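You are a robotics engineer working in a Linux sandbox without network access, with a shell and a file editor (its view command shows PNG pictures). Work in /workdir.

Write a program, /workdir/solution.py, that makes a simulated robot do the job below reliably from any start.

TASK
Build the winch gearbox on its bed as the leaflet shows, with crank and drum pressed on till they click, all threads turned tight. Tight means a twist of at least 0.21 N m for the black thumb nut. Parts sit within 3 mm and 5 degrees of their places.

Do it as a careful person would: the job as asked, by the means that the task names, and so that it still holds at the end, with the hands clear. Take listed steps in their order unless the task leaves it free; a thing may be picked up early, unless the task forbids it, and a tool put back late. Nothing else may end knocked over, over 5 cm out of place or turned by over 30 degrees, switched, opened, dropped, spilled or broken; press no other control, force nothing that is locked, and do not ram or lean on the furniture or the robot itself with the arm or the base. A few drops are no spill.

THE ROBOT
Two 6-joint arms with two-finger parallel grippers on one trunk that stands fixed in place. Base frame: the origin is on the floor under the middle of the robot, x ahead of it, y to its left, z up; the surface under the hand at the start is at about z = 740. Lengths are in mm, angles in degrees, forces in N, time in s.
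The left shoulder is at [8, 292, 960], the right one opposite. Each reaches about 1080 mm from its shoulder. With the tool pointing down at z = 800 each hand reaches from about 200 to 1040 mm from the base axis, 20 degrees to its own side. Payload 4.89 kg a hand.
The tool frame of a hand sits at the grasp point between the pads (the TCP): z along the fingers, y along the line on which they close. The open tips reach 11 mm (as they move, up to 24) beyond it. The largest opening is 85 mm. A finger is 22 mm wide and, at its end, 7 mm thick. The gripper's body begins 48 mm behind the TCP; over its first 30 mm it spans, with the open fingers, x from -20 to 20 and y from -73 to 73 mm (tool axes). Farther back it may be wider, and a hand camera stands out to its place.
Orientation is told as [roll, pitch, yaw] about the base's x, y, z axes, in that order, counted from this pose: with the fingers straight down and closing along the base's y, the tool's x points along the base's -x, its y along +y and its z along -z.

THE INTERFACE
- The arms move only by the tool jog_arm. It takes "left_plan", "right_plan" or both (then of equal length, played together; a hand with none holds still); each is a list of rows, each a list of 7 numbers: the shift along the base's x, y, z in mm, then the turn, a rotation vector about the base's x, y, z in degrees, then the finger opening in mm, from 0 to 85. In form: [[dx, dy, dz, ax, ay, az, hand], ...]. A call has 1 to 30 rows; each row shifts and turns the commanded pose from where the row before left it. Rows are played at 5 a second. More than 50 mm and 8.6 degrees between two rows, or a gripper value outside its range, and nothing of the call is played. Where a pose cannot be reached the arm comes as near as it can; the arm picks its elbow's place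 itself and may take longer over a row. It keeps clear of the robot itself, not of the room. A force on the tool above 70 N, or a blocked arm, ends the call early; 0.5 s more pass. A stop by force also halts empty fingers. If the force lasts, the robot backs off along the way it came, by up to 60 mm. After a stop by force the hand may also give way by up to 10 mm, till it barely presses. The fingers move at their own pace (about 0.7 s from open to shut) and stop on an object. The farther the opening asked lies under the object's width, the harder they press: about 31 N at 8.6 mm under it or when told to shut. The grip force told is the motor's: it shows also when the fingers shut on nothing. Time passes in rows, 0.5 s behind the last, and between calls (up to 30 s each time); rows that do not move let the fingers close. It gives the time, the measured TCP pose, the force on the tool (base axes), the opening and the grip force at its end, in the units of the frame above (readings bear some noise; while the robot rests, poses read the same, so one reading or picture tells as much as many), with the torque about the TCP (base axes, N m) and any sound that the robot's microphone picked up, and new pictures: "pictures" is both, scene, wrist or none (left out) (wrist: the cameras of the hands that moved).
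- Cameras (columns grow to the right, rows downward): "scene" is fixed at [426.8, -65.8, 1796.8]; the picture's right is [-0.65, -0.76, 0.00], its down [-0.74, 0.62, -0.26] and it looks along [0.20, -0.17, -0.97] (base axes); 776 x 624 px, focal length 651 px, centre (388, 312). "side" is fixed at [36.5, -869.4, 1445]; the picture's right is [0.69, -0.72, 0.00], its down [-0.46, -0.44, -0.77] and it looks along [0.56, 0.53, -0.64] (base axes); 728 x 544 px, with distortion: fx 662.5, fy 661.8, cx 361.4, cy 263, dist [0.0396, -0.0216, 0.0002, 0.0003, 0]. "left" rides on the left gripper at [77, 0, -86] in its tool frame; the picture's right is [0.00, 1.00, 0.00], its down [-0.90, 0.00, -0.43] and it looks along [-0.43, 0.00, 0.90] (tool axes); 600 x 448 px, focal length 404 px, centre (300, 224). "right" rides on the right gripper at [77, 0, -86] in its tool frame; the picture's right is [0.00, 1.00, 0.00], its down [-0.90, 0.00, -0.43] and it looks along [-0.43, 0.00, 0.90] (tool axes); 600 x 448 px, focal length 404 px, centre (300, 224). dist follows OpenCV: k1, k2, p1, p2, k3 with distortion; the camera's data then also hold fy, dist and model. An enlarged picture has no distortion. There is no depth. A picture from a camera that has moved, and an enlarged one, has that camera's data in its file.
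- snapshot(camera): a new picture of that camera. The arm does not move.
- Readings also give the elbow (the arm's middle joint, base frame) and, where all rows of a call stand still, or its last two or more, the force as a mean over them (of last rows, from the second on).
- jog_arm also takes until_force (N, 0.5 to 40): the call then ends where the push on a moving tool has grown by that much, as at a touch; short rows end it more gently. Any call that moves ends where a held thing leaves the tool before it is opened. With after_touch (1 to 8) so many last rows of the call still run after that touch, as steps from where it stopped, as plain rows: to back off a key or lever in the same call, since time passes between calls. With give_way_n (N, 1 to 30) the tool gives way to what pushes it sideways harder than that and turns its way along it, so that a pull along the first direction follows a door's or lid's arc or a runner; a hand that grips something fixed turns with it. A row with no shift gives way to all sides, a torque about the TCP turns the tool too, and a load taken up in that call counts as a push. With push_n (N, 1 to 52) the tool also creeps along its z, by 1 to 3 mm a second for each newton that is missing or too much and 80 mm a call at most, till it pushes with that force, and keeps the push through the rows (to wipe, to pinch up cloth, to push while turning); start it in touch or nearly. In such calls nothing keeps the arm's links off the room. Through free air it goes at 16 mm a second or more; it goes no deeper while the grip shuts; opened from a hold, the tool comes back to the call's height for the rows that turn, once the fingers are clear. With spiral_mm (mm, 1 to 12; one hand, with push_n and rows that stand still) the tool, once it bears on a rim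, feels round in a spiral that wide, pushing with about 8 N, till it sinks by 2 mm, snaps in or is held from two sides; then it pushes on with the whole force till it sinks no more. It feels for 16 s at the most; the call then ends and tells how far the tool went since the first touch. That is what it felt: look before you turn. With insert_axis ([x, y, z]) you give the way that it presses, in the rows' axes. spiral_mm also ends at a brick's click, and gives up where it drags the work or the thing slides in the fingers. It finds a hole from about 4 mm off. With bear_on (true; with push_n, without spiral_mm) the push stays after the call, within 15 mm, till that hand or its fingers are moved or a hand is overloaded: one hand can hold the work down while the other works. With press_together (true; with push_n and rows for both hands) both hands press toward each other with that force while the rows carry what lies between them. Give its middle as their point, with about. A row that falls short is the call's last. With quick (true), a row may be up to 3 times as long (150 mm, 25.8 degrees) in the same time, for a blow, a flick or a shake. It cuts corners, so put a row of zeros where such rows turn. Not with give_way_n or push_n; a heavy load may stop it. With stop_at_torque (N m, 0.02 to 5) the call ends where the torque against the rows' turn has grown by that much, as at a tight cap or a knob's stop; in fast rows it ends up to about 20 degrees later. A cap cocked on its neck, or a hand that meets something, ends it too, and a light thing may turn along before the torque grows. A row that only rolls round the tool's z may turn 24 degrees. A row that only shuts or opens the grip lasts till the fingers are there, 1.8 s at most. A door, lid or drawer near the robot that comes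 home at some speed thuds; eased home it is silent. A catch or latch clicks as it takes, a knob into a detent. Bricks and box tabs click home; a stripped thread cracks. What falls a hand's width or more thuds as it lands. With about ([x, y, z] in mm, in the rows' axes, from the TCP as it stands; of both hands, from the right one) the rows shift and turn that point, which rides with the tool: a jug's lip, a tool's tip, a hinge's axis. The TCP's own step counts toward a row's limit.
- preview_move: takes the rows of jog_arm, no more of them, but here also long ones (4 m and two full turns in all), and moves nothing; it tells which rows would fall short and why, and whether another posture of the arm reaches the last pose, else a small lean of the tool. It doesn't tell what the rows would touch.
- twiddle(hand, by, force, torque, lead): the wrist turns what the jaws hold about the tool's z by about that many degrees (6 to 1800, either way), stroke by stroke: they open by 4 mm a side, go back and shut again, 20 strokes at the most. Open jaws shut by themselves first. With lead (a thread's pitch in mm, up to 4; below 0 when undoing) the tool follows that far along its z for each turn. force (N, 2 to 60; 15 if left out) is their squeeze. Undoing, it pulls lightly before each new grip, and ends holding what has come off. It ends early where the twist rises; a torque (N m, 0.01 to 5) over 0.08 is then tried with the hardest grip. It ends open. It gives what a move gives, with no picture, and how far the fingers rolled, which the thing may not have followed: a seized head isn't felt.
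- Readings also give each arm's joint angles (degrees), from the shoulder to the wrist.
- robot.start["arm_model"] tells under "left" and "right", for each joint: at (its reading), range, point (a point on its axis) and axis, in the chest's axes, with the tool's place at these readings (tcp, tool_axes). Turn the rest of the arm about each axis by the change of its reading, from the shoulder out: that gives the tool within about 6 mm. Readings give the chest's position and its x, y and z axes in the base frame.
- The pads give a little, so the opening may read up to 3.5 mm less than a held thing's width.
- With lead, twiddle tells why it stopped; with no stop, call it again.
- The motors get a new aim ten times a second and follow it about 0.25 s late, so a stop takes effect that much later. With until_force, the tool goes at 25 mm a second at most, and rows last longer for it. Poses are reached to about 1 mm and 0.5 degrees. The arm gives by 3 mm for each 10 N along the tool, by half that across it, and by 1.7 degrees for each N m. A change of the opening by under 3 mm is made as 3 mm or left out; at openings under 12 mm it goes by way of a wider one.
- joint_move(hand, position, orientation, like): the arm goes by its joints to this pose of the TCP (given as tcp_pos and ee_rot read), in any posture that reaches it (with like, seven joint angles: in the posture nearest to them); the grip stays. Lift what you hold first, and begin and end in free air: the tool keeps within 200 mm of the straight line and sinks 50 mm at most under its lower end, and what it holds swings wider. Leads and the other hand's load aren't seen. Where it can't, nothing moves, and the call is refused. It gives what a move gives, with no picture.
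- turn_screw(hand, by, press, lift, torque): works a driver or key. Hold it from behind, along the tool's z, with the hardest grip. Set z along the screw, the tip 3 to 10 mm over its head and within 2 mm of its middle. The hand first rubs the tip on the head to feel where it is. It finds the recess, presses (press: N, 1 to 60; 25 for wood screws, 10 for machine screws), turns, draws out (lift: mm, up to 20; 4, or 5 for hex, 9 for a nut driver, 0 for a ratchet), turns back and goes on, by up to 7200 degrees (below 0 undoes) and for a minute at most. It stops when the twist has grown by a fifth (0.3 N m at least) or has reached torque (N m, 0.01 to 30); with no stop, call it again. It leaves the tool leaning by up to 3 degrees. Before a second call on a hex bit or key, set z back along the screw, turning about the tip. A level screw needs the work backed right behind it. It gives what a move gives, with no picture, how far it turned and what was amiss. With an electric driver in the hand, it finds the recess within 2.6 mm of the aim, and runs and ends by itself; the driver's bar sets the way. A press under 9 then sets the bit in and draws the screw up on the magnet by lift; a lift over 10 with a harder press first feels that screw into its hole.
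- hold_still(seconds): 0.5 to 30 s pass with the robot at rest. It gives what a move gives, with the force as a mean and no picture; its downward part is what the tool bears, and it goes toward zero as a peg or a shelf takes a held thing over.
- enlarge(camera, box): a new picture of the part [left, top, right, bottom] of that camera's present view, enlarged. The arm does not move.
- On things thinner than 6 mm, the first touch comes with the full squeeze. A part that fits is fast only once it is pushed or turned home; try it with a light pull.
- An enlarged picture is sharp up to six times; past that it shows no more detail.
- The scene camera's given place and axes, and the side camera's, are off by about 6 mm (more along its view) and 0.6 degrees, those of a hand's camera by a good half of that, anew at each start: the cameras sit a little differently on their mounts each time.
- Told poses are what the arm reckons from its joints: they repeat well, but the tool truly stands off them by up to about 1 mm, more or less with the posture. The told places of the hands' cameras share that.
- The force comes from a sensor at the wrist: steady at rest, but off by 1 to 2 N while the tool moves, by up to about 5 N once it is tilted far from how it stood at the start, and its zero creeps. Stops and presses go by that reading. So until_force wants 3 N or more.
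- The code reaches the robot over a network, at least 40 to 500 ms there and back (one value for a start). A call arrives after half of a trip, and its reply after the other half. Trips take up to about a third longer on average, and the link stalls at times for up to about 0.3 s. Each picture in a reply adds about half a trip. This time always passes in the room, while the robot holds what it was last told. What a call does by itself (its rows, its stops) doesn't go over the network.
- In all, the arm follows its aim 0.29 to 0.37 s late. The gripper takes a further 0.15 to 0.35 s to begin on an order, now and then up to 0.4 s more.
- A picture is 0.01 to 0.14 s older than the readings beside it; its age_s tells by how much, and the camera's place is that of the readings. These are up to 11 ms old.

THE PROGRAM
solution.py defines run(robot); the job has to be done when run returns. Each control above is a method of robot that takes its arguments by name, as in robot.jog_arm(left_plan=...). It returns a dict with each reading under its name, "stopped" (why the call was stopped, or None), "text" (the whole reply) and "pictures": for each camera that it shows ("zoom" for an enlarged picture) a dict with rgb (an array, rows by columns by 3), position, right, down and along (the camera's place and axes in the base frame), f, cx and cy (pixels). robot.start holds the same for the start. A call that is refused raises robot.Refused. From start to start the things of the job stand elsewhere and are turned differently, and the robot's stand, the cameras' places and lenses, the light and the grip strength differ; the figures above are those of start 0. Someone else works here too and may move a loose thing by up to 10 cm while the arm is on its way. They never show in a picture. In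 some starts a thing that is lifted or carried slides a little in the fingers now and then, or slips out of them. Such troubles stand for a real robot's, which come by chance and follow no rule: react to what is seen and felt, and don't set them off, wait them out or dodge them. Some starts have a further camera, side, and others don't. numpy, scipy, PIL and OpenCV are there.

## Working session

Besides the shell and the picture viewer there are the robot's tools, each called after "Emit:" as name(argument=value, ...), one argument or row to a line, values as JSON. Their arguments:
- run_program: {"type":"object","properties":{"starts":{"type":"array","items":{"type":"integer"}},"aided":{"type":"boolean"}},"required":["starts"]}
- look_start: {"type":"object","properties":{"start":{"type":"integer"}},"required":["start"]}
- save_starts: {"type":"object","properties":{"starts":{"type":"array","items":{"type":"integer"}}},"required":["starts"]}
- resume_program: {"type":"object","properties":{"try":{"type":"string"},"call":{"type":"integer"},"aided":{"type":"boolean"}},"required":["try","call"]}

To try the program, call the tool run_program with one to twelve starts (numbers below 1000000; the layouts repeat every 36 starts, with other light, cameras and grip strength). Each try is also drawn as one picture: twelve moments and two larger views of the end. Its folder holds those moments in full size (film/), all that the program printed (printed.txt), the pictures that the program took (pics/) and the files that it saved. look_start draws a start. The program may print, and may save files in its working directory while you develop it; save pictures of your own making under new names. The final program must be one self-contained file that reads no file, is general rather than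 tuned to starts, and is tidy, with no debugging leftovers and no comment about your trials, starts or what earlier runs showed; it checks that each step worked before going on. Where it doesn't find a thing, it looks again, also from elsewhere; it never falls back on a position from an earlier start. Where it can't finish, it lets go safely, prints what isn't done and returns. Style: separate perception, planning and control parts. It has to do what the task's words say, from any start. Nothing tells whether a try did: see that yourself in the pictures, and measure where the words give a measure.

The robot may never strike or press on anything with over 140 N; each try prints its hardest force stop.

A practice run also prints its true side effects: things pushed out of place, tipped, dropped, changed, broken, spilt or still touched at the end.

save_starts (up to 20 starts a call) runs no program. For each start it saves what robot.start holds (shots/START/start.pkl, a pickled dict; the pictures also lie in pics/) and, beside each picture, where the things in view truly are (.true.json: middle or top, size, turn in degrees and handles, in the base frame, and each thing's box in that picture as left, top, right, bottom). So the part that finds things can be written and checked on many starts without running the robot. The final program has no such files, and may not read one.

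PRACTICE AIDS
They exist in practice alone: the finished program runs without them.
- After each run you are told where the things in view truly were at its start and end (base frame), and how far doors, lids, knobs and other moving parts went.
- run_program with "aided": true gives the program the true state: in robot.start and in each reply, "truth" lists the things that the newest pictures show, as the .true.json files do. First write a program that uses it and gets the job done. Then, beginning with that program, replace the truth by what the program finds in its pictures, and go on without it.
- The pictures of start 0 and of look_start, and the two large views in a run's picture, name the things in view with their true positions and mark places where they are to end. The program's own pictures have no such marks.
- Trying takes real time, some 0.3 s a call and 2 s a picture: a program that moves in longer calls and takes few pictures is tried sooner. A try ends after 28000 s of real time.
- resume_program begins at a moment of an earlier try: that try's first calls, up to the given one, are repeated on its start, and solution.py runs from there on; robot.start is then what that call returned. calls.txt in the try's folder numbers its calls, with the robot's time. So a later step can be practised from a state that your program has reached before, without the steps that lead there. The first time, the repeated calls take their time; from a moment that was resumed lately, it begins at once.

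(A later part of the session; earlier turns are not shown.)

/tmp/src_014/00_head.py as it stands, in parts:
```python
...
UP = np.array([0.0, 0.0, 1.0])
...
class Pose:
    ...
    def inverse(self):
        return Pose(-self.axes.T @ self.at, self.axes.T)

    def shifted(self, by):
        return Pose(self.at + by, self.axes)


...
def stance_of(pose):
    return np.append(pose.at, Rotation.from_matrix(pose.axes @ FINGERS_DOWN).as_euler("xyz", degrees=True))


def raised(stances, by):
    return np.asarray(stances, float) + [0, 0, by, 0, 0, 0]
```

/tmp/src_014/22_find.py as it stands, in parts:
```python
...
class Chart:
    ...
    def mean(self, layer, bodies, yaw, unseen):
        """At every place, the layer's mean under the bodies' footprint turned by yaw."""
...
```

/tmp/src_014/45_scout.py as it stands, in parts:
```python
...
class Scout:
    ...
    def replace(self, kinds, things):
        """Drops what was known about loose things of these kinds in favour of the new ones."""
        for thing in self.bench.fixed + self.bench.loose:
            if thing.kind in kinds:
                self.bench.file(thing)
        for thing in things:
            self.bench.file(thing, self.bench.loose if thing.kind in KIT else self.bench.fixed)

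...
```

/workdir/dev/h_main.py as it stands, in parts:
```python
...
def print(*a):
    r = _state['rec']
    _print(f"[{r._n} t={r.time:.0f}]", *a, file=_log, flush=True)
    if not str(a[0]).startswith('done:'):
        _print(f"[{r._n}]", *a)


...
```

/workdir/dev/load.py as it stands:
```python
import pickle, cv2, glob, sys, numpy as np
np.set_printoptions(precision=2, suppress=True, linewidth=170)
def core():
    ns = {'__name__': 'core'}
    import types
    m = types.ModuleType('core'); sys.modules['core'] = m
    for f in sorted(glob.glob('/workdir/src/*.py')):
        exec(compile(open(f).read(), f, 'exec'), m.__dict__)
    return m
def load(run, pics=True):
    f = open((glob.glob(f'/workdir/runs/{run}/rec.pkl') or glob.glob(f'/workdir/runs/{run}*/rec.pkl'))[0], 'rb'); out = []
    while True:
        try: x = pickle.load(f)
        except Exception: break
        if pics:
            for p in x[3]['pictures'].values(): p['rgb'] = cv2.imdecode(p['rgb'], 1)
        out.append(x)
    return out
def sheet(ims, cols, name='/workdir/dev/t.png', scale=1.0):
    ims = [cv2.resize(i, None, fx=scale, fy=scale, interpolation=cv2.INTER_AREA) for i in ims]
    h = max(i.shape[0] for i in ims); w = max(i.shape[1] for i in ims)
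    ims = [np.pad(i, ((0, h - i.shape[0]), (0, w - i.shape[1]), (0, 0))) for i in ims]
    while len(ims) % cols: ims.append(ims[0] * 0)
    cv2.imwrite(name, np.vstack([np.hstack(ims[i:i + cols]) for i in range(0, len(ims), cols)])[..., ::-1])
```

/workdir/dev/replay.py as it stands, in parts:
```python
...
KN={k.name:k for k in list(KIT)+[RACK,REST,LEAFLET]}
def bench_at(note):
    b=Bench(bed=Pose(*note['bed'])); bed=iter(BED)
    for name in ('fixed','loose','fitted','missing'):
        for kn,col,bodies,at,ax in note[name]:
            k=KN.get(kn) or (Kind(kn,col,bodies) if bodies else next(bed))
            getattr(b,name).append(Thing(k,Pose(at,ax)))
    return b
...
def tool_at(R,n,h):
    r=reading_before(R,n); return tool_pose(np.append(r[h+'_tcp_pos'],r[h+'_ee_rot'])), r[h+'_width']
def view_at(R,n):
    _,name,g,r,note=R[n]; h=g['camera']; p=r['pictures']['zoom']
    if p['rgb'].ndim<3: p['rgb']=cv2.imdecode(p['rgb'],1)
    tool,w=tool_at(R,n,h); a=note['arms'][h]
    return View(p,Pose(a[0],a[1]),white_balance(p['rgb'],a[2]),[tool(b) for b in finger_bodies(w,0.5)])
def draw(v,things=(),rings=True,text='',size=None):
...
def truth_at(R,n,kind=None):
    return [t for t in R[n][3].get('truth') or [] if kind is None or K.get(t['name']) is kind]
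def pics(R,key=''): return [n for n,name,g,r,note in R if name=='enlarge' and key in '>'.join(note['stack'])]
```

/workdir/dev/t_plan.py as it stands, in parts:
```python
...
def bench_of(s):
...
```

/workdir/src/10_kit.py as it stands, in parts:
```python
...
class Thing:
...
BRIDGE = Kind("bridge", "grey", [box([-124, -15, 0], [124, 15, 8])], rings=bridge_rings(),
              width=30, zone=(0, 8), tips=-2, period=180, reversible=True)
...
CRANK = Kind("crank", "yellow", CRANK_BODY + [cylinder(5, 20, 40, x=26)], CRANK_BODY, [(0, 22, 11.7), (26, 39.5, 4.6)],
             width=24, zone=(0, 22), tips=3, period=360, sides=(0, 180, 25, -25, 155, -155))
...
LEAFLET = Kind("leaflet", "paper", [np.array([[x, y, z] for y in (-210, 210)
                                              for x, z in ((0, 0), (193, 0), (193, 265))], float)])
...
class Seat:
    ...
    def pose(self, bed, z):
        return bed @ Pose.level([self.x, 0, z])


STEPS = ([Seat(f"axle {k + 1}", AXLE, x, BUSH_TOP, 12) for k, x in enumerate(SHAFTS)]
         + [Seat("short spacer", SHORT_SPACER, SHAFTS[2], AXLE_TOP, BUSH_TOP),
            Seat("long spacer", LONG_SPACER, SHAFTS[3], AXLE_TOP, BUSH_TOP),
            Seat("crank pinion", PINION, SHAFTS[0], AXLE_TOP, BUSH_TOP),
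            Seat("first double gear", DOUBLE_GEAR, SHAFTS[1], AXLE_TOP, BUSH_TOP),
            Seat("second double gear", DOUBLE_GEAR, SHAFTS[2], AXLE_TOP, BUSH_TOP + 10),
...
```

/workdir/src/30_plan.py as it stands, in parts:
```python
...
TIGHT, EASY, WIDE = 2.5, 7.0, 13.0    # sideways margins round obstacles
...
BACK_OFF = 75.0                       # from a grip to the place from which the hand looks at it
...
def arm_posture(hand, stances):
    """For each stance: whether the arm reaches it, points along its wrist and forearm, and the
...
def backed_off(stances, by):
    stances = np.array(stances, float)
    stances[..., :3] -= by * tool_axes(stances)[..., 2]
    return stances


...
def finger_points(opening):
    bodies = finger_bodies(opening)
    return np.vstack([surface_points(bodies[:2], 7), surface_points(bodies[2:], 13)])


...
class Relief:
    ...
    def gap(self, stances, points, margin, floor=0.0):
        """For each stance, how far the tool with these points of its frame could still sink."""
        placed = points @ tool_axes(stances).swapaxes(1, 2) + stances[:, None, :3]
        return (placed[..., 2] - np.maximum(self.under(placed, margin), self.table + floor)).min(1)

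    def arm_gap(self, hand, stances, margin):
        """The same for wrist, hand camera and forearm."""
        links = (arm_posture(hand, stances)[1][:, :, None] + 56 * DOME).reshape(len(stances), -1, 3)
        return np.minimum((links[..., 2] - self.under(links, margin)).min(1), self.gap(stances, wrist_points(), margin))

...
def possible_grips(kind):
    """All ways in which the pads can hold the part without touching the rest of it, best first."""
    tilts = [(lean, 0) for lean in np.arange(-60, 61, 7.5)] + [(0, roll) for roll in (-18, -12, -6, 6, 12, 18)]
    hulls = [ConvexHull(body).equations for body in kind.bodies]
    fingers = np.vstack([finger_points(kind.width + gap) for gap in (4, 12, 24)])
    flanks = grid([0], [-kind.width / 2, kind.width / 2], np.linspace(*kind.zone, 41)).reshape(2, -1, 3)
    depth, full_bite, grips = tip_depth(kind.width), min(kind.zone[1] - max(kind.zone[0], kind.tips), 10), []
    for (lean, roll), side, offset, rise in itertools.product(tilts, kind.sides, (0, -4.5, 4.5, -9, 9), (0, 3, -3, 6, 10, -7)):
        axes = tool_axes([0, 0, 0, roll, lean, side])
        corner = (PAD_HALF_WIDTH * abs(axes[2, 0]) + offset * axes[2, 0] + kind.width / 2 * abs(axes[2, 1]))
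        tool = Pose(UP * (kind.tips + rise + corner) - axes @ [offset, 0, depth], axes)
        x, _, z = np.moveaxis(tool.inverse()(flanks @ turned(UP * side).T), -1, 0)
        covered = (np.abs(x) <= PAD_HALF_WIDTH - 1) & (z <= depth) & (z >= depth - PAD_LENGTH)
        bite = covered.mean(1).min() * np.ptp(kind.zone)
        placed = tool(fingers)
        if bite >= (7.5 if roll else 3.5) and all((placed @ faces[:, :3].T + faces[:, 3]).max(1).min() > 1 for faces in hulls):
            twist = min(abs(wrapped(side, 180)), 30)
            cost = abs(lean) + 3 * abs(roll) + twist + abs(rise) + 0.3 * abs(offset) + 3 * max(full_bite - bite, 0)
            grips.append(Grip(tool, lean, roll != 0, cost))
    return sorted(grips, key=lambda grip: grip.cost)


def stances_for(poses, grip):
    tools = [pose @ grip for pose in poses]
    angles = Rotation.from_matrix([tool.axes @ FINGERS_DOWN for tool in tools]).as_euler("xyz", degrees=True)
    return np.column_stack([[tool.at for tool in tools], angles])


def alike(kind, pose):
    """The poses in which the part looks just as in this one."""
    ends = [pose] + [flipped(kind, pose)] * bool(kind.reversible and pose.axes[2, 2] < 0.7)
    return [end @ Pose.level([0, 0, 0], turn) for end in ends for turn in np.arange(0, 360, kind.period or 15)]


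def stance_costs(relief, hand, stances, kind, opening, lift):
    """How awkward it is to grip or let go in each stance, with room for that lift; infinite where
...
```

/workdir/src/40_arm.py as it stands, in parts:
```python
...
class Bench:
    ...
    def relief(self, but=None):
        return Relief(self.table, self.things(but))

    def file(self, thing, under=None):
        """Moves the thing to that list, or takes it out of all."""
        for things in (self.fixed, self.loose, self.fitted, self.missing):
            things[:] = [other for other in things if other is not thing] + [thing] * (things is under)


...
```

View /workdir/start0/pics/000_scene.png

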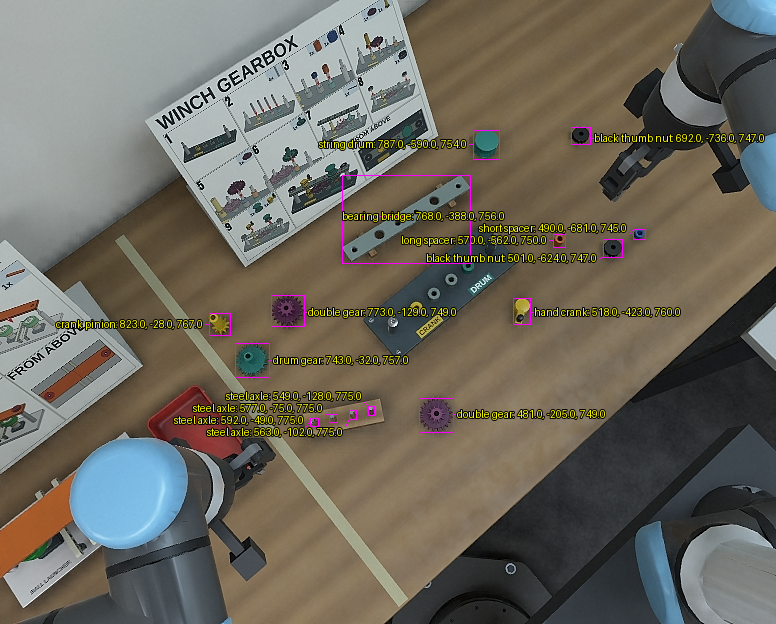

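```bash
cd /workdir/dev && cat > /tmp/p5.py <<'E'
from t_plan import *
for s in (5,10,12,8,7):
    b=bench_of(s); thing=[t for t in b.loose if t.kind is BRIDGE][0]
    # as at the time of the bridge: everything else but nuts, crank, drum fitted
    seat=[x for x in STEPS if x.kind is BRIDGE][0]
    for st in STEPS[:10]:
        t=[t for t in b.loose if t.kind is st.kind][0]; t.pose=st.pose(b.bed,st.rest); b.file(t,b.fitted)
    rel=b.relief(thing)
    print(s,thing.pose.at-b.bed.at,round(thing.pose.yaw),b.bed.at, [ (t.pose.at-b.bed.at, round(t.pose.yaw)) for t in b.fixed if t.kind is LEAFLET][0])
    n=0
    for g in possible_grips(BRIDGE):
        picks=stances_for(alike(BRIDGE,thing.pose),g.tool)
        pc=stance_costs(rel,'right',picks,BRIDGE,40,45)
        places=stances_for(alike(BRIDGE,seat.pose(b.bed,seat.rest)),g.tool)
        qc=stance_costs(rel,'right',places,BRIDGE,40,70)
        if np.isfinite(pc).any():
            print('   ',stance_of(g.tool),round(g.cost),pc,qc); n+=1
            if n>6: break
E
PYTHONPATH=. python3 /tmp/p5.py
```

```text
Traceback (most recent call last):
  File "/tmp/p5.py", line 1, in <module>
    from t_plan import *
  File "/workdir/dev/t_plan.py", line 1, in <module>
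    from layouts import *
  File "/workdir/dev/layouts.py", line 2, in <module>
    from load import *
  File "/workdir/dev/load.py", line 1, in <module>
    import pickle, cv2, glob, sys, numpy as np
ModuleNotFoundError: No module named 'cv2'
```

```bash
cd /workdir/dev && echo $PYTHONPATH; cp /tmp/p5.py ./p5.py && python3 p5.py
```

```text
5 [118.  12.  12.] -96 [ 882. -250.  740.] (array([200.,  14.,   0.]), -5)
    [-10.23  -0.    22.37   0.   -45.     0.  ] 48 [inf 15.] [inf  0.]
    [10.23 -0.   22.37  0.   45.    0.  ] 48 [ 0. inf] [ 0. inf]
    [-13.41  -0.    19.37   0.   -45.     0.  ] 49 [inf 15.] [inf 15.]
    [13.41 -0.   19.37  0.   45.    0.  ] 49 [ 0. inf] [15. inf]
    [-10.23  -0.    19.37   0.   -45.     0.  ] 51 [inf 15.] [inf 15.]
    [10.23 -0.   19.37  0.   45.    0.  ] 51 [ 0. inf] [15. inf]
    [16.59 -0.   15.37  0.   45.    0.  ] 52 [ 0. inf] [inf inf]
10 [112.  28.  12.] -77 [ 882. -250.  740.] (array([236.,  41.,   0.]), 1)
12 [118. -48.  12.] -94 [ 882. -250.  740.] (array([239., -19.,   0.]), 1)
8 [142.  57.  12.] -86 [ 832. -250.  740.] (array([197.,  -7.,   0.]), 0)
    [-0.    2.45 19.91 -6.    0.    0.  ] 21 [inf  0.] [inf inf]
    [-0.   -2.45 19.91  6.    0.    0.  ] 21 [ 0. inf] [inf inf]
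    [-4.5   2.45 19.91 -6.    0.    0.  ] 22 [inf  0.] [15. inf]
    [ 4.5   2.45 19.91 -6.    0.    0.  ] 22 [inf  0.] [inf 15.]
    [-4.5  -2.45 19.91  6.    0.    0.  ] 22 [ 0. inf] [15. inf]
    [ 4.5  -2.45 19.91  6.    0.    0.  ] 22 [ 0. inf] [inf 15.]
    [-9.    2.45 19.91 -6.    0.    0.  ] 24 [inf  0.] [15. inf]
7 [131.  58.  12.] -102 [ 832. -250.  740.] (array([230., 128.,   0.]), -8)
    [-3.06 -0.   22.7   0.   -7.5   0.  ] 8 [inf  0.] [0. 0.]
    [ 3.06 -0.   22.7   0.    7.5   0.  ] 8 [ 0. inf] [0. 0.]
    [-7.52  0.   22.7   0.   -7.5   0.  ] 9 [inf  0.] [ 0. inf]
    [ 7.52  0.   22.7   0.    7.5   0.  ] 9 [ 0. inf] [inf  0.]
    [-3.06 -0.   19.7   0.   -7.5   0.  ] 10 [inf  0.] [15. 30.]
    [ 3.06 -0.   19.7   0.    7.5   0.  ] 10 [ 0. inf] [30. 15.]
    [-7.52 -0.   19.7   0.   -7.5   0.  ] 12 [inf  0.] [15. inf]
```

```bash
cd /workdir/dev && cat > p5.py <<'E'
from t_plan import *
for s in (5,10,12):
    b=bench_of(s); thing=[t for t in b.loose if t.kind is BRIDGE][0]
    seat=[x for x in STEPS if x.kind is BRIDGE][0]
    for st in STEPS[:10]:
        t=[t for t in b.loose if t.kind is st.kind][0]; t.pose=st.pose(b.bed,st.rest); b.file(t,b.fitted)
    rel=b.relief(thing)
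    print(s,thing.pose.at)
    for g in possible_grips(BRIDGE):
        if not g.rolled or abs(g.tool.at[0])>1: continue
        picks=stances_for(alike(BRIDGE,thing.pose),g.tool)
        ok=[arm_posture('right',m)[0] for m in (picks, backed_off(picks, BACK_OFF), raised(picks, 45))]
        print('   ',stance_of(g.tool),round(g.cost),ok, rel.gap(picks,finger_points(40),TIGHT), rel.arm_gap('right',picks,EASY))
E
python3 p5.py; python3 show.py 014_start5 | tail -5; grep -n "" ../runs/014_start8*/log.txt | tail -30
```

```text
5 [1000. -238.  752.]
    [-0.    2.45 19.91 -6.    0.    0.  ] 21 [array([False, False]), array([False, False]), array([False, False])] [6.5 6.5] [97.25 97.25]
    [-0.   -2.45 19.91  6.    0.    0.  ] 21 [array([False, False]), array([False, False]), array([False, False])] [6.5 6.5] [95.72 95.72]
10 [ 994. -222.  752.]
    [-0.    2.45 19.91 -6.    0.    0.  ] 21 [array([False, False]), array([False, False]), array([False, False])] [6.5 6.5] [97.25 97.25]
    [-0.   -2.45 19.91  6.    0.    0.  ] 21 [array([False, False]), array([False, False]), array([False, False])] [6.5 6.5] [95.72 95.72]
12 [1000. -298.  752.]
    [-0.    2.45 19.91 -6.    0.    0.  ] 21 [array([False,  True]), array([False,  True]), array([False, False])] [6.5 6.5] [97.25 97.25]
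    [-0.   -2.45 19.91  6.    0.    0.  ] 21 [array([ True, False]), array([ True, False]), array([False, False])] [6.5 6.5] [95.72 95.72]
146 r pick>send>travel 16r[-9 -35 -141 5 -5 -90]38  -> 825.0 -333.7 842.6 | 0 0 0 w 38.4 F 0 -1 1  
148 r find>view>send>travel 7r[43 -0 140 -0 8 -0]85  -> 867.9 -334.1 982.7 | 0 8 -0 w 85.2 F -0 -1 1  
150 r find>view>send>travel 16r[-35 35 0 -0 -0 90]85  -> 832.6 -299.4 982.7 | 0 8 90 w 85.2 F 0 -1 1  
152 r pick>send>travel 16r[-7 -35 -141 5 -5 -90]38  -> 825.0 -334.1 841.1 | -0 0 -0 w 37.6 F -0 -0 0  
154 r park>travel 15r[-375 -266 279 0 -0 0]38  -> 450.9 -600.6 1119.8 | 0 -0 0 w 37.6 F 0 -0 1  
1:[60 t=133] done: axle 1
2:[73 t=156] done: axle 2
3:[85 t=178] done: axle 3
4:[98 t=202] done: axle 4
5:[110 t=226] done: short spacer
6:[122 t=251] done: long spacer
7:[135 t=277] done: crank pinion
8:[140 t=289] first double gear: no free way for the right hand
9:[161 t=332] done: first double gear
10:[192 t=410] done: second double gear
11:[204 t=434] done: drum gear
12:[209 t=445] bridge: no free way for the right hand
13:[222 t=470] bridge: the fingers did not close on it
14:[248 t=523] done: bridge
15:[276 t=739] done: thumb nut 1
16:[276 t=739] thumb nut 2: no way to take the thumb nut
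17:[276 t=739] thumb nut 2: no way to take the thumb nut
18:[276 t=739] thumb nut 2: no way to take the thumb nut
19:[276 t=739] thumb nut 2: no way to take the thumb nut
20:[276 t=739] thumb nut 2: no way to take the thumb nut
21:[276 t=739] thumb nut 2: no way to take the thumb nut
22:[276 t=739] thumb nut 2: no way to take the thumb nut
23:[276 t=739] thumb nut 2: no way to take the thumb nut
24:[276 t=739] thumb nut 2: no way to take the thumb nut
25:[276 t=739] gave up on the thumb nut 2. Not done: thumb nut 2, drum, crank
26:[277 t=752] end, 3 to do, cpu 48, t 752
```

```bash
cd /workdir && python3 dev/show.py 014_start8 204 248 bridge | cut -c1-230
```

```text
204 _seat>height_on_pin>look [([974.0, -193.0, 756.0], -86.0, 0), ([974.0, -193.0, 746.0], -86.0, 0)]
205 r pick>send>travel 7r[130 104 -48 -1 -6 18]52  -> 962.3 -200.1 852.4 | 6 -0 -86 w 52.8 F -0 -1 -0  
206 pick>look [([974.0, -193.0, 756.0], -86.0, 0), ([974.0, -193.0, 746.0], -86.0, 0)]
207 r pick 5r[6 -2 -35 0 0 1]52  -> 968.2 -202.4 817.3 | 6 0 -85 w 52.8 F 0 -1 0  
208 r pick>feel 13r[4 1 -40 -0 -0 0]52 until_=8.0 -> 972.0 -201.1 778.1 | 6 0 -85 w 52.8 F 0 -1 0  
209 r pick>grip 1r[0 0 0 0 0 0]0  -> 972.0 -201.1 778.3 | 6 0 -85 w 30.4 F 0 -1 0  
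210 r go>set_down>carry>travel 9r[0 0 26 -0 -0 0]0  -> 972.3 -201.2 804.6 | 6 0 -85 w 30.4 F 0 -0 -0  
211 t_go>set_down>carry>look [([974.0, -193.0, 782.0], -85.0, 0), ([974.0, -193.0, 746.0], -86.0, 0)]
212 r let_go>set_down>feel 10r[-0 0 -32 -0 -0 0]0 until_=8.0 -> 972.2 -201.2 778.3 | 6 0 -85 w 30.4 F 0 -0 1 row 10: touch; the commanded pose now lies on the row's line, as far a 
213 r go>set_down>release>grip 1r[0 0 0 0 0 0]40  -> 972.2 -201.2 778.3 | 6 0 -85 w 40.4 F 0 -0 0  
214 r et_down>release>back_off 7r[-8 -1 75 0 0 0]40  -> 964.2 -202.3 852.8 | 6 0 -85 w 40.4 F 0 -0 -1  
215 r pick>send>travel 4r[-11 8 -0 0 -6 0]52  -> 953.7 -193.5 852.2 | 12 0 -85 w 52.4 F 0 -1 -1  
216 pick>look [([974.0, -193.0, 756.0], -85.0, 0), ([974.0, -193.0, 746.0], -86.0, 0)]
217 r pick 5r[7 0 -34 -0 0 0]52  -> 960.6 -193.8 818.1 | 12 0 -85 w 52.4 F -0 -1 -0  
218 r pick>feel 13r[8 1 -39 -0 0 0]52 until_=8.0 -> 968.6 -192.1 779.3 | 12 0 -84 w 52.4 F -0 -2 -1  
219 r pick>grip 1r[0 0 0 0 0 0]0  -> 968.9 -192.6 782.9 | 12 0 -84 w 0.0 F 1 -1 5  
220 r pick>grip 1r[0 0 0 0 0 0]52  -> 969.0 -192.6 784.3 | 12 -0 -84 w 52.0 F -1 -1 3  
221 r pick>back_off 7r[-16 -1 73 0 0 0]52  -> 952.3 -194.3 852.3 | 12 0 -84 w 51.6 F 0 -1 -1  
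222 r pick>back_off 4r[1 0 5 -0 -1 0]52  -> 953.1 -193.9 857.0 | 12 -0 -84 w 51.6 F 0 -1 -0  
223 r find>view>send>travel 15r[-21 2 125 -15 1 83]85  -> 931.5 -192.7 982.3 | 0 -10 0 w 85.2 F 0 -1 -1  
224 find>view>look [([958.0, -195.0, 756.0], -84.0, 0), ([974.0, -193.0, 746.0], -86.0, 0)]
225 r find>view>send>travel 14r[25 -64 -6 3 -4 75]85  -> 956.6 -256.7 975.7 | 0 -17 75 w 85.2 F -0 0 0  
226 find>view>look [([958.0, -195.0, 756.0], -84.0, 0)]
227 r pick>send>travel 7r[-9 61 -123 -17 -5 21]52  -> 947.3 -194.4 852.1 | -6 0 97 w 52.4 F 0 -1 0  
228 pick>look [([958.0, -195.0, 756.0], -84.0, 0), ([974.0, -193.0, 746.0], -86.0, 0)]
229 r pick 5r[4 0 -35 0 0 0]52  -> 951.3 -194.6 817.8 | -6 0 97 w 52.4 F -0 -1 1  
230 r pick>feel 13r[4 1 -40 0 0 -0]52 until_=8.0 -> 955.2 -193.0 777.3 | -6 0 97 w 52.4 F 0 -1 1  
231 r pick>grip 1r[0 0 0 0 0 0]0  -> 955.2 -194.1 777.4 | -6 0 97 w 30.4 F 0 -1 1  
232 r set_down>carry>travel 21r[-82 -293 14 -0 -0 -37]0  -> 873.5 -486.5 791.4 | -6 -0 60 w 30.4 F -0 -1 -0  
233 set_down>carry>look [([875.0, -488.0, 770.0], -120.0, 0), ([974.0, -193.0, 746.0], -86.0, 0)]
234 r set_down>feel 10r[-0 -1 -32 -0 0 -0]0 until_=8.0 -> 873.6 -487.5 765.7 | -6 0 60 w 30.4 F -1 -1 2 row 10: touch; the commanded pose now lies on the row's line, as far a 
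235 r set_down>release>grip 1r[0 0 0 0 0 0]40  -> 873.6 -487.5 765.7 | -6 0 60 w 40.0 F -0 -1 1  
236 r et_down>release>back_off 7r[-7 4 75 0 0 0]40  -> 866.7 -483.8 839.0 | -6 0 60 w 40.0 F 0 -1 -1  
237 r pick>send>travel 4r[13 3 0 3 5 -0]52  -> 879.7 -480.6 839.7 | 0 0 60 w 52.0 F -0 -1 0  
238 pick>look [([875.0, -489.0, 744.0], -120.0, 0), ([974.0, -193.0, 746.0], -86.0, 0)]
239 r pick 5r[-1 -0 -35 0 -0 0]52  -> 879.6 -480.8 804.3 | 0 -0 60 w 52.0 F 0 -1 1  
240 r pick>feel 13r[-1 0 -40 -0 -0 0]52 until_=8.0 -> 878.3 -480.5 764.1 | 0 0 60 w 52.0 F 0 -0 1  
241 r pick>grip 1r[0 0 0 0 0 0]0  -> 878.3 -480.5 764.0 | 0 0 60 w 30.0 F -0 -1 1  
242 r insert>carry>travel 17r[-47 241 99 0 -0 30]0  -> 831.6 -239.6 862.9 | -0 0 90 w 30.0 F 0 -1 0  
243 insert>carry>look [([832.0, -249.0, 843.0], -90.0, 0), ([974.0, -193.0, 746.0], -86.0, 0)]
244 r insert 4r[-0 -0 -10 -0 0 0]0  -> 831.7 -239.8 852.9 | -0 0 90 w 30.0 F 0 -1 -0  
245 r insert>feel 10r[-0 0 -32 -0 0 0]0 until_=8.0 -> 831.8 -239.9 825.0 | 0 0 91 w 30.0 F -0 -1 2 row 10: touch; the commanded pose now lies on the row's line, as far a 
246 r insert>release>grip 1r[0 0 0 0 0 0]40  -> 832.0 -239.2 824.9 | 0 0 91 w 40.4 F -0 -1 1  
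247 r insert>release>back_off 7r[0 0 75 0 0 0]40  -> 831.8 -239.1 899.0 | 0 0 91 w 40.4 F 0 -1 -0  
248 _seat>height_on_pin>look [([832.0, -249.0, 805.0], -90.0, 0), ([974.0, -193.0, 746.0], -86.0, 0)]
```

```bash
cd /workdir && python3 - <<'E'
import re
p='src/30_plan.py'; s=open(p).read()
old="""        tool = Pose(UP * (kind.tips + rise + corner) - axes @ [offset, 0, depth], axes)
"""
new="""        tool = Pose(UP * (kind.tips + rise + corner) - axes @ [offset, 0, depth], axes)
        tool = tool.shifted(axes[:, 1] * tool.inverse()(UP * np.mean(kind.zone))[1])
"""
assert old in s; s=s.replace(old,new); open(p,'w').write(s)
E
cd dev; python3 p5.py; python3 t_plan.py 5 10 12 8 7
```

```text
5 [1000. -238.  752.]
    [-0.    1.68 19.99 -6.    0.    0.  ] 21 [array([False, False]), array([False, False]), array([False, False])] [6.58 6.58] [97.33 97.33]
    [ 0.   -1.68 19.99  6.    0.    0.  ] 21 [array([False, False]), array([False, False]), array([False, False])] [6.58 6.58] [95.8 95.8]
    [-0.    1.26 16.03 -6.    0.    0.  ] 25 [array([False, False]), array([False, False]), array([False, False])] [2.63 2.63] [93.38 93.38]
    [ 0.   -1.26 16.03  6.    0.    0.  ] 25 [array([False, False]), array([False, False]), array([False, False])] [2.63 2.63] [91.84 91.84]
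    [ -0.     2.87  17.5  -12.     0.     0.  ] 43 [array([False,  True]), array([False,  True]), array([False,  True])] [1.57 1.57] [99.02 99.02]
    [ 0.   -2.87 17.5  12.    0.    0.  ] 43 [array([ True, False]), array([ True, False]), array([ True, False])] [1.57 1.57] [97.39 97.39]
10 [ 994. -222.  752.]
    [-0.    1.68 19.99 -6.    0.    0.  ] 21 [array([False, False]), array([False, False]), array([False, False])] [6.58 6.58] [106.27 106.27]
    [ 0.   -1.68 19.99  6.    0.    0.  ] 21 [array([False, False]), array([False, False]), array([False, False])] [6.58 6.58] [106.27 106.27]
    [-0.    1.26 16.03 -6.    0.    0.  ] 25 [array([False, False]), array([False, False]), array([False, False])] [2.63 2.63] [102.31 102.31]
    [ 0.   -1.26 16.03  6.    0.    0.  ] 25 [array([False, False]), array([False, False]), array([False, False])] [2.63 2.63] [102.31 102.31]
    [ -0.     2.87  17.5  -12.     0.     0.  ] 43 [array([False,  True]), array([False,  True]), array([False,  True])] [1.57 1.57] [99.02 99.02]
    [ 0.   -2.87 17.5  12.    0.    0.  ] 43 [array([ True, False]), array([ True, False]), array([ True, False])] [1.57 1.57] [90.24 97.39]
12 [1000. -298.  752.]
    [-0.    1.68 19.99 -6.    0.    0.  ] 21 [array([False, False]), array([False,  True]), array([False, False])] [6.58 6.58] [97.33 97.33]
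    [ 0.   -1.68 19.99  6.    0.    0.  ] 21 [array([False, False]), array([ True, False]), array([False, False])] [6.58 6.58] [95.8 95.8]
    [-0.    1.26 16.03 -6.    0.    0.  ] 25 [array([False, False]), array([False,  True]), array([False, False])] [2.63 2.63] [93.38 93.38]
    [ 0.   -1.26 16.03  6.    0.    0.  ] 25 [array([False, False]), array([ True, False]), array([False, False])] [2.63 2.63] [91.84 91.84]
    [ -0.     2.87  17.5  -12.     0.     0.  ] 43 [array([False,  True]), array([False,  True]), array([False,  True])] [1.57 1.57] [94.34 94.34]
    [ 0.   -2.87 17.5  12.    0.    0.  ] 43 [array([ True, False]), array([ True, False]), array([ True, False])] [1.57 1.57] [91.29 91.29]
5 [ 882. -250.] 11s max 2.3 ['crank pinion: lean8', 'second double gear: lean22', 'bridge: roll12', 'thumb nut 2: lean-7']
10 [ 882. -250.] 8s max 1.2 ['short spacer: lean-7', 'second double gear:Lrelay lean-22', 'drum gear: lean22', 'bridge: roll12', 'crank: rows62']
12 [ 882. -250.] 8s max 1.2 ['axle 4: lean-7', 'long spacer: lean-22', 'first double gear: lean-7', 'second double gear:relay lean-38', 'bridge: roll12']
8 [ 832. -250.] 9s max 1.4 ['first double gear: lean-15', 'second double gear:Lrelay lean-22', 'bridge: roll-6', 'crank: rows61']
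7 [ 832. -250.] 6s max 1.1 ['axle 4: lean-7', 'drum gear: lean22', 'bridge: lean8', 'crank: lean22']
```

```bash
cd /workdir/dev && cat t_held.py t_drops.py; cat > t_slide.py <<'E'
from replay import *
for d in sorted(glob.glob('/workdir/runs/01[34]*')):
    run=d.split('/')[-1]; R=load(run,False); out=[]
    for n in pics(R,'carry'):
        note=R[n][4]; h,kn,at,ax=note['held']; kind=KN[kn]; tool,w=tool_at(R,n,h); th=Thing(kind,tool@Pose(at,ax))
        mid=th.pose([10*(kind is CRANK),0,20 if kind is CRANK else kind.height/2])
        T=truth_at(R,n,kind)
        if not T: continue
        t=min(T,key=lambda t:np.linalg.norm(t['centre']-mid)); e=t['centre']-mid
        if np.linalg.norm(e)>2 or t['tilt']>1: out.append(f"{n}:{kn[:8]} {e.round(1)} tilt{t['tilt']} lean{stance_of(tool)[4]:.0f}")
    print(run,len(pics(R,'carry')),out)
E
python3 t_slide.py
```

```text
from replay import *
CENTRE={CRANK:[10,0,20]}
def true_mid(R,n,kind,near):
    T=truth_at(R,n,kind)
    return min(T,key=lambda t:np.linalg.norm(np.array(t['centre'])-near)) if T else None
if __name__=='__main__':
  tot=0
  for d in sorted(glob.glob('/workdir/runs/'+sys.argv[1]+'*')):
    run=d.split('/')[-1]; R=load(run,False)
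    for n in pics(R,'carry'):
        h,kn,at,ax=R[n][4]['held']; k=KN[kn]; hold=Pose(at,ax); tool,w=tool_at(R,n,h)
        mid=(tool@hold)(CENTRE.get(k,UP*max(b[:,2].max() for b in k.bodies)/2)); t=true_mid(R,n,k,mid)
        after=R[n+1][4]['held']; est=after[2]-at if after else np.zeros(3)
        err=(np.array(t['centre'])-mid)@tool.axes if t else np.full(3,np.nan); tot+=1
        if not np.abs(err).max()<1.6 or np.abs(est).max()>0 or t['tilt']>1: print(run,n,kn,'true',err.round(1),'tilt',t and t['tilt'],'est',est.round(1),'lean',round(stance_of(tool)[LEAN]))
  print(tot)
from replay import *
for d in sorted(sum([glob.glob('/workdir/runs/'+a+'*') for a in sys.argv[1:]],[])):
    run=d.split('/')[-1]; R=load(run,False)
    for n,name,g,r,note in R:
        if 'left the tool' in (r.get('stopped') or ''):
            h='left' if 'left_plan' in g else 'right'; r0=reading_before(R,n-1)
            rows=np.array(g[h+'_plan'])
            print(run,n,note.get('held') and note['held'][1],r['stopped'][8:18],'of',len(rows),'from',r0[h+'_tcp_pos'],'at',r[h+'_tcp_pos'],'goal',(r0[h+'_tcp_pos']+rows[:,:3].sum(0)).round(),'dt',round(r['time_s']-r0['time_s'],1),r.get('heard'))
013_start0 6 []
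013_start14 3 []
013_start3 6 []
014_start0 3 []
014_start1 15 ['55:axle [-0.3  2.1  0.5] tilt0 lean0', '91:axle [ 0.3  2.  -0.1] tilt0 lean-0']
014_start11 3 ['68:axle [-0.  -1.1 -2.2] tilt0 lean-0', '82:axle [-0.9  2.6  4.1] tilt2 lean-0']
014_start12 11 ['67:axle [ 0.3 -2.1  0.2] tilt0 lean-0', '217:double g [ 0.1 -2.   0.3] tilt0 lean-0', '230:drum gea [-0.9 -2.1  0.1] tilt1 lean-0']
014_start14 18 ['311:double g [ 0.4 -0.6  2.4] tilt0 lean23', '336:double g [ 0.7 -0.7  2.4] tilt0 lean22']
014_start15 24 ['316:double g [-0.8  0.1 -5.1] tilt0 lean0']
014_start16 19 ['254:drum [ 2.4  4.1 -3.2] tilt0 lean-0', '278:drum [ 2.6  4.3 -3.8] tilt0 lean0']
014_start18 17 []
014_start26 9 ['146:long spa [ 1.7 -0.5  1.5] tilt1 lean-0']
014_start5 4 []
014_start6 15 ['205:thumb nu [ 0.2  0.3 -0.2] tilt2 lean0', '225:thumb nu [-0.4 -0.5  0.2] tilt2 lean0']
014_start8 15 []
```

```bash
cd /workdir/dev && python3 t_held.py 01[234] 2>&1 | tail -50; python3 t_drops.py 013 014; cat h_carry.py | head -60
```

```text
014_start1 55 axle true [ 2.1  0.2 -0.5] tilt 0 est [0. 0. 0.] lean 0
014_start1 91 axle true [1.8 0.9 0.1] tilt 0 est [0. 0. 0.] lean 0
014_start1 163 drum gear true [ 1.6  0.6 -0.6] tilt 1 est [0. 0. 0.] lean 0
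014_start1 244 crank true [0.9 0.7 0. ] tilt 0 est [ 5.3  0.  10.8] lean 0
014_start11 55 axle true [-1.8  0.6  0.4] tilt 0 est [0. 0. 0.] lean 0
014_start11 68 axle true [-1.1 -0.3  2.2] tilt 0 est [-3.1  0.   5.6] lean 0
014_start11 82 axle true [ 2.8 -0.1 -4.1] tilt 2 est [ 1.2  0.  -3.2] lean 0
014_start12 67 axle true [ 1.9 -0.8 -0.2] tilt 0 est [0. 0. 0.] lean 0
014_start12 172 crank pinion true [-1.9  0.1 -0. ] tilt 0 est [0. 0. 0.] lean 0
014_start12 217 double gear true [-1.7  1.1 -0.3] tilt 0 est [0. 0. 0.] lean 0
014_start12 230 drum gear true [-2.3  0.3 -0.1] tilt 1 est [0. 0. 0.] lean 0
014_start14 205 double gear true [-0.7 -1.7 -0.2] tilt 0 est [0. 0. 0.] lean -15
014_start14 311 double gear true [ 1.   0.7 -2.2] tilt 0 est [0. 0. 0.] lean 23
014_start14 336 double gear true [ 1.1  1.  -2.2] tilt 0 est [0. 0. 0.] lean 22
014_start15 316 double gear true [ 0.1 -0.8  5.1] tilt 0 est [0.  0.  6.7] lean 0
014_start15 378 double gear true [-1.6  0.2  0.2] tilt 0 est [0. 0. 0.] lean 0
014_start16 240 drum true [ 0.   0.3 -0.1] tilt 0 est [ 4.4  0.  -3.3] lean 0
014_start16 254 drum true [-4.7 -0.1  3.2] tilt 0 est [0. 0. 0.] lean 0
014_start16 264 drum true [-0.2  0.2 -0. ] tilt 0 est [ 4.4  0.  -3.3] lean 0
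014_start16 278 drum true [-5.  -0.1  3.8] tilt 0 est [0. 0. 0.] lean 0
014_start16 288 drum true [-0.8 -0.2  0.1] tilt 0 est [ 3.5  0.  -2.4] lean 0
014_start18 194 drum gear true [-0.9 -0.2 -0.7] tilt 1 est [-2.9  0.   1.9] lean 38
014_start18 277 drum true [ 0.4 -0.5 -0.2] tilt 0 est [ 2.7  0.  -1.2] lean 0
014_start18 296 crank true [ 0.8  0.1 -0.3] tilt 0 est [-3.8  0.   9.5] lean 0
014_start26 146 long spacer true [-1.6  0.8 -1.5] tilt 1 est [ 0.2  0.  -2.2] lean 0
014_start6 205 thumb nut true [-0.3 -0.2  0.2] tilt 2 est [0. 0. 0.] lean 0
014_start6 225 thumb nut true [-0.2 -0.6 -0.2] tilt 2 est [0. 0. 0.] lean 0
014_start8 105 short spacer true [-1.7  0.2 -0.5] tilt 1 est [0. 0. 0.] lean 0
168
014_start0 92 axle in row 16  of 24 from [592.7, -49.5, 802.1] at [624.9, -340.5, 892.0] goal [ 632. -407.  841.] dt 4.0 None
014_start26 157 crank pinion in row 13  of 22 from [634.6, 77.4, 791.9] at [686.9, -71.4, 887.2] goal [ 731. -193.  878.] dt 3.1 thud
014_start5 104 short spacer in row 26  of 29 from [956.4, -588.5, 767.2] at [859.7, -296.1, 851.9] goal [ 882. -268.  853.] dt 5.9 None
class A:
    def __init__(s, robot, hand):
        s.robot, s.hand, s.r, s.opening = robot, hand, robot.start, 85.
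    def get(s, n): return np.array(s.r[f'{s.hand}_{n}'], float)
    @property
    def stance(s): return np.append(s.get('tcp_pos'), s.get('ee_rot'))
    def jog(s, rows, **k):
        s.r = s.robot.jog_arm(**{s.hand + '_plan': [[float(v) for v in r] for r in rows]}, **k); return s.r
    def go(s, *way, opening=None, pace=1., **k):
        if opening is not None: s.opening = opening
        way = np.array([s.stance, *way], float)
        cost = np.maximum(np.linalg.norm(np.diff(way[:, :3], axis=0), axis=1) / 45, np.linalg.norm(np.diff(way[:, 3:], axis=0), axis=1) / 8) / pace
        S = np.r_[0, np.cumsum(cost + 1e-9)]
        n = 1
        while True:
            steps = np.minimum(np.minimum(np.arange(1, n + 1), np.arange(n, 0, -1)) / 3, 1)
            if steps.sum() >= S[-1]: break
            n += 1
        at = np.r_[0, np.cumsum(steps)] / steps.sum() * S[-1]
        P = [tool_pose([np.interp(a, S, way[:, i]) for i in range(6)]) for a in at]
        rows = [[*(b.at - a.at), *Rotation.from_matrix(b.axes @ a.axes.T).as_rotvec(degrees=True), s.opening] for a, b in zip(P, P[1:])] + [[0] * 6 + [s.opening]]
        for i in range(0, len(rows), 30):
            s.jog(rows[i:i + 30], **k)
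            if s.r['stopped']: break
        return s.r
    def grip(s, opening):
        s.opening = opening
        return s.jog([[0] * 6 + [opening]] * 1)
    def say(s, tag):
        print(f"{s.robot._n} {tag}: {s.stance.round(1)} F{s.get('ft_force').round(1)} M{s.get('moment').round(2)} w{s.get('width'):.1f} g{s.get('finger_force'):.0f}", (s.r.get('stopped') or '')[:70], s.r.get('sound') or '')


import time as _time
def run(robot):
    np.set_printoptions(suppress=True, linewidth=200)
    robot = Recorder(robot)
    T = robot.start['truth']; t0 = _time.time()
    L, R = A(robot, 'left'), A(robot, 'right')
    L.go([420, 450, 1120, 0, 0, 0]); R.r = L.r
    out = open('log.txt', 'w')
    def log(*a): print(*a, file=out, flush=True)
    def truth(name, near, pictures='wrist'):
        R.r = robot.jog_arm(right_plan=[[0] * 6 + [R.opening]], pictures=pictures)
        c = [t for t in R.r['truth'] if t['name'] == name]
        return min(c, key=lambda t: np.linalg.norm(np.array(t['centre']) - near)) if c else None
    K = {'steel axle': AXLE, 'short spacer': SHORT_SPACER, 'long spacer': LONG_SPACER, 'crank pinion': PINION, 'double gear': DOUBLE_GEAR, 'drum gear': DRUM_GEAR, 'bearing bridge': BRIDGE, 'black thumb nut': NUT, 'hand crank': CRANK, 'string drum': DRUM}
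    mid = np.mean([t['centre'] for t in T if t['name'] in K], 0)
    for t in T:
        name = t['name']; c = np.array(t['centre'])
        if name not in K or not 330 < np.hypot(c[0] - 60, c[1] + 420) < 850 or c[0] > mid[0] + 150: continue
        kind = K[name]; NOTE['tag'] = name
        for _ in range(3):
            yaw = wrapped(t['yaw'] + 90, 180) if kind is AXLE else wrapped(t['yaw'], 180) if kind.period else 0
            foot = t['foot_top_z'][0]
            R.go([*R.stance[:2], 900, *R.stance[3:]], [*c[:2], 900, 0, 0, yaw], [*c[:2], foot + kind.height + 60, 0, 0, yaw], opening=min(kind.width + 24, 85))
            t2 = truth(name, c); 
            if t2 is None or np.linalg.norm(np.array(t2['centre']) - c) > 8: t2 = truth(name, c, 'both')
            if t2 is None or np.linalg.norm(np.array(t2['centre']) - c) < 3: break
            log('MOVED', name, c, t2['centre'], t2['yaw'] - t['yaw']); t = t2; c = np.array(t['centre'])
        if t2 is None or t2['tilt'] > 5: continue
```

```bash
cd /workdir/dev && cat t_seat.py; cat > t_seat2.py <<'E'
from replay import *
ims=[]
R=load('014_start6',False)
for n in pics(R,'height_on_pin'):
    v=view_at(R,n); b=bench_at(R[n][4]); t=b.fitted[-1]
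    ims.append(draw(v,[(t,(255,0,0))],text=f'{n} {t.kind.name}',size=300))
sheet(ims[:20],5)
E
python3 t_seat2.py
```

```text
from replay import *
from collections import defaultdict
out=defaultdict(list)
rises=np.arange(-3,22,1.0)
for d in sorted(glob.glob('/workdir/runs/014*')):
    run=d.split('/')[-1]; R=load(run,False)
    for n in pics(R,'height_on_pin'):
        if R[n][4]['stack'][-2]!='height_on_pin': continue
        b=bench_at(R[n][4]); t=b.fitted[-1]; v=view_at(R,n)
        T=truth_at(R,n,t.kind)
        tr=min(T,key=lambda x:np.linalg.norm(np.array(x['centre'])-t.middle)) if T else None
        true=tr['foot_top_z'][0]-t.pose.at[2] if tr else np.nan
        if tr and tr['tilt']>10: continue
        e=Rings(t.kind.rings,t.pose)
        sup=[]
        for r in rises:
            rows=grid([-.8,-.4,0,.4,.8],[-.8,-.4,0,.4,.8],[r],[0]); row=rows[np.argmax(e.score(v,rows))]
            sup.append(e.support(v,row))
        sup=np.array(sup); k=sup.argmax(); far=np.abs(rises-(0 if np.isnan(true) else true))>3.2
        out[t.kind.name+('*' if 'screw' in R[n][4]['stack'] else '')].append((rises[k],true,sup[~far].max(),sup[far].max(),run,n))
for k,v in out.items():
    a=np.array([x[:4] for x in v]); print(k,len(v),'err',np.nanmin(a[:,0]-a[:,1]).round(1),np.nanmax(a[:,0]-a[:,1]).round(1),'near sup',a[:,2].min().round(2),np.median(a[:,2]).round(2),'far',np.median(a[:,3]).round(2),a[:,3].max().round(2),'margin',(a[:,2]-a[:,3]).min().round(2),[(x[4][4:],x[5],x[0],round(x[1],1)) for x in v if x[2]-x[3]<0.05])
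```

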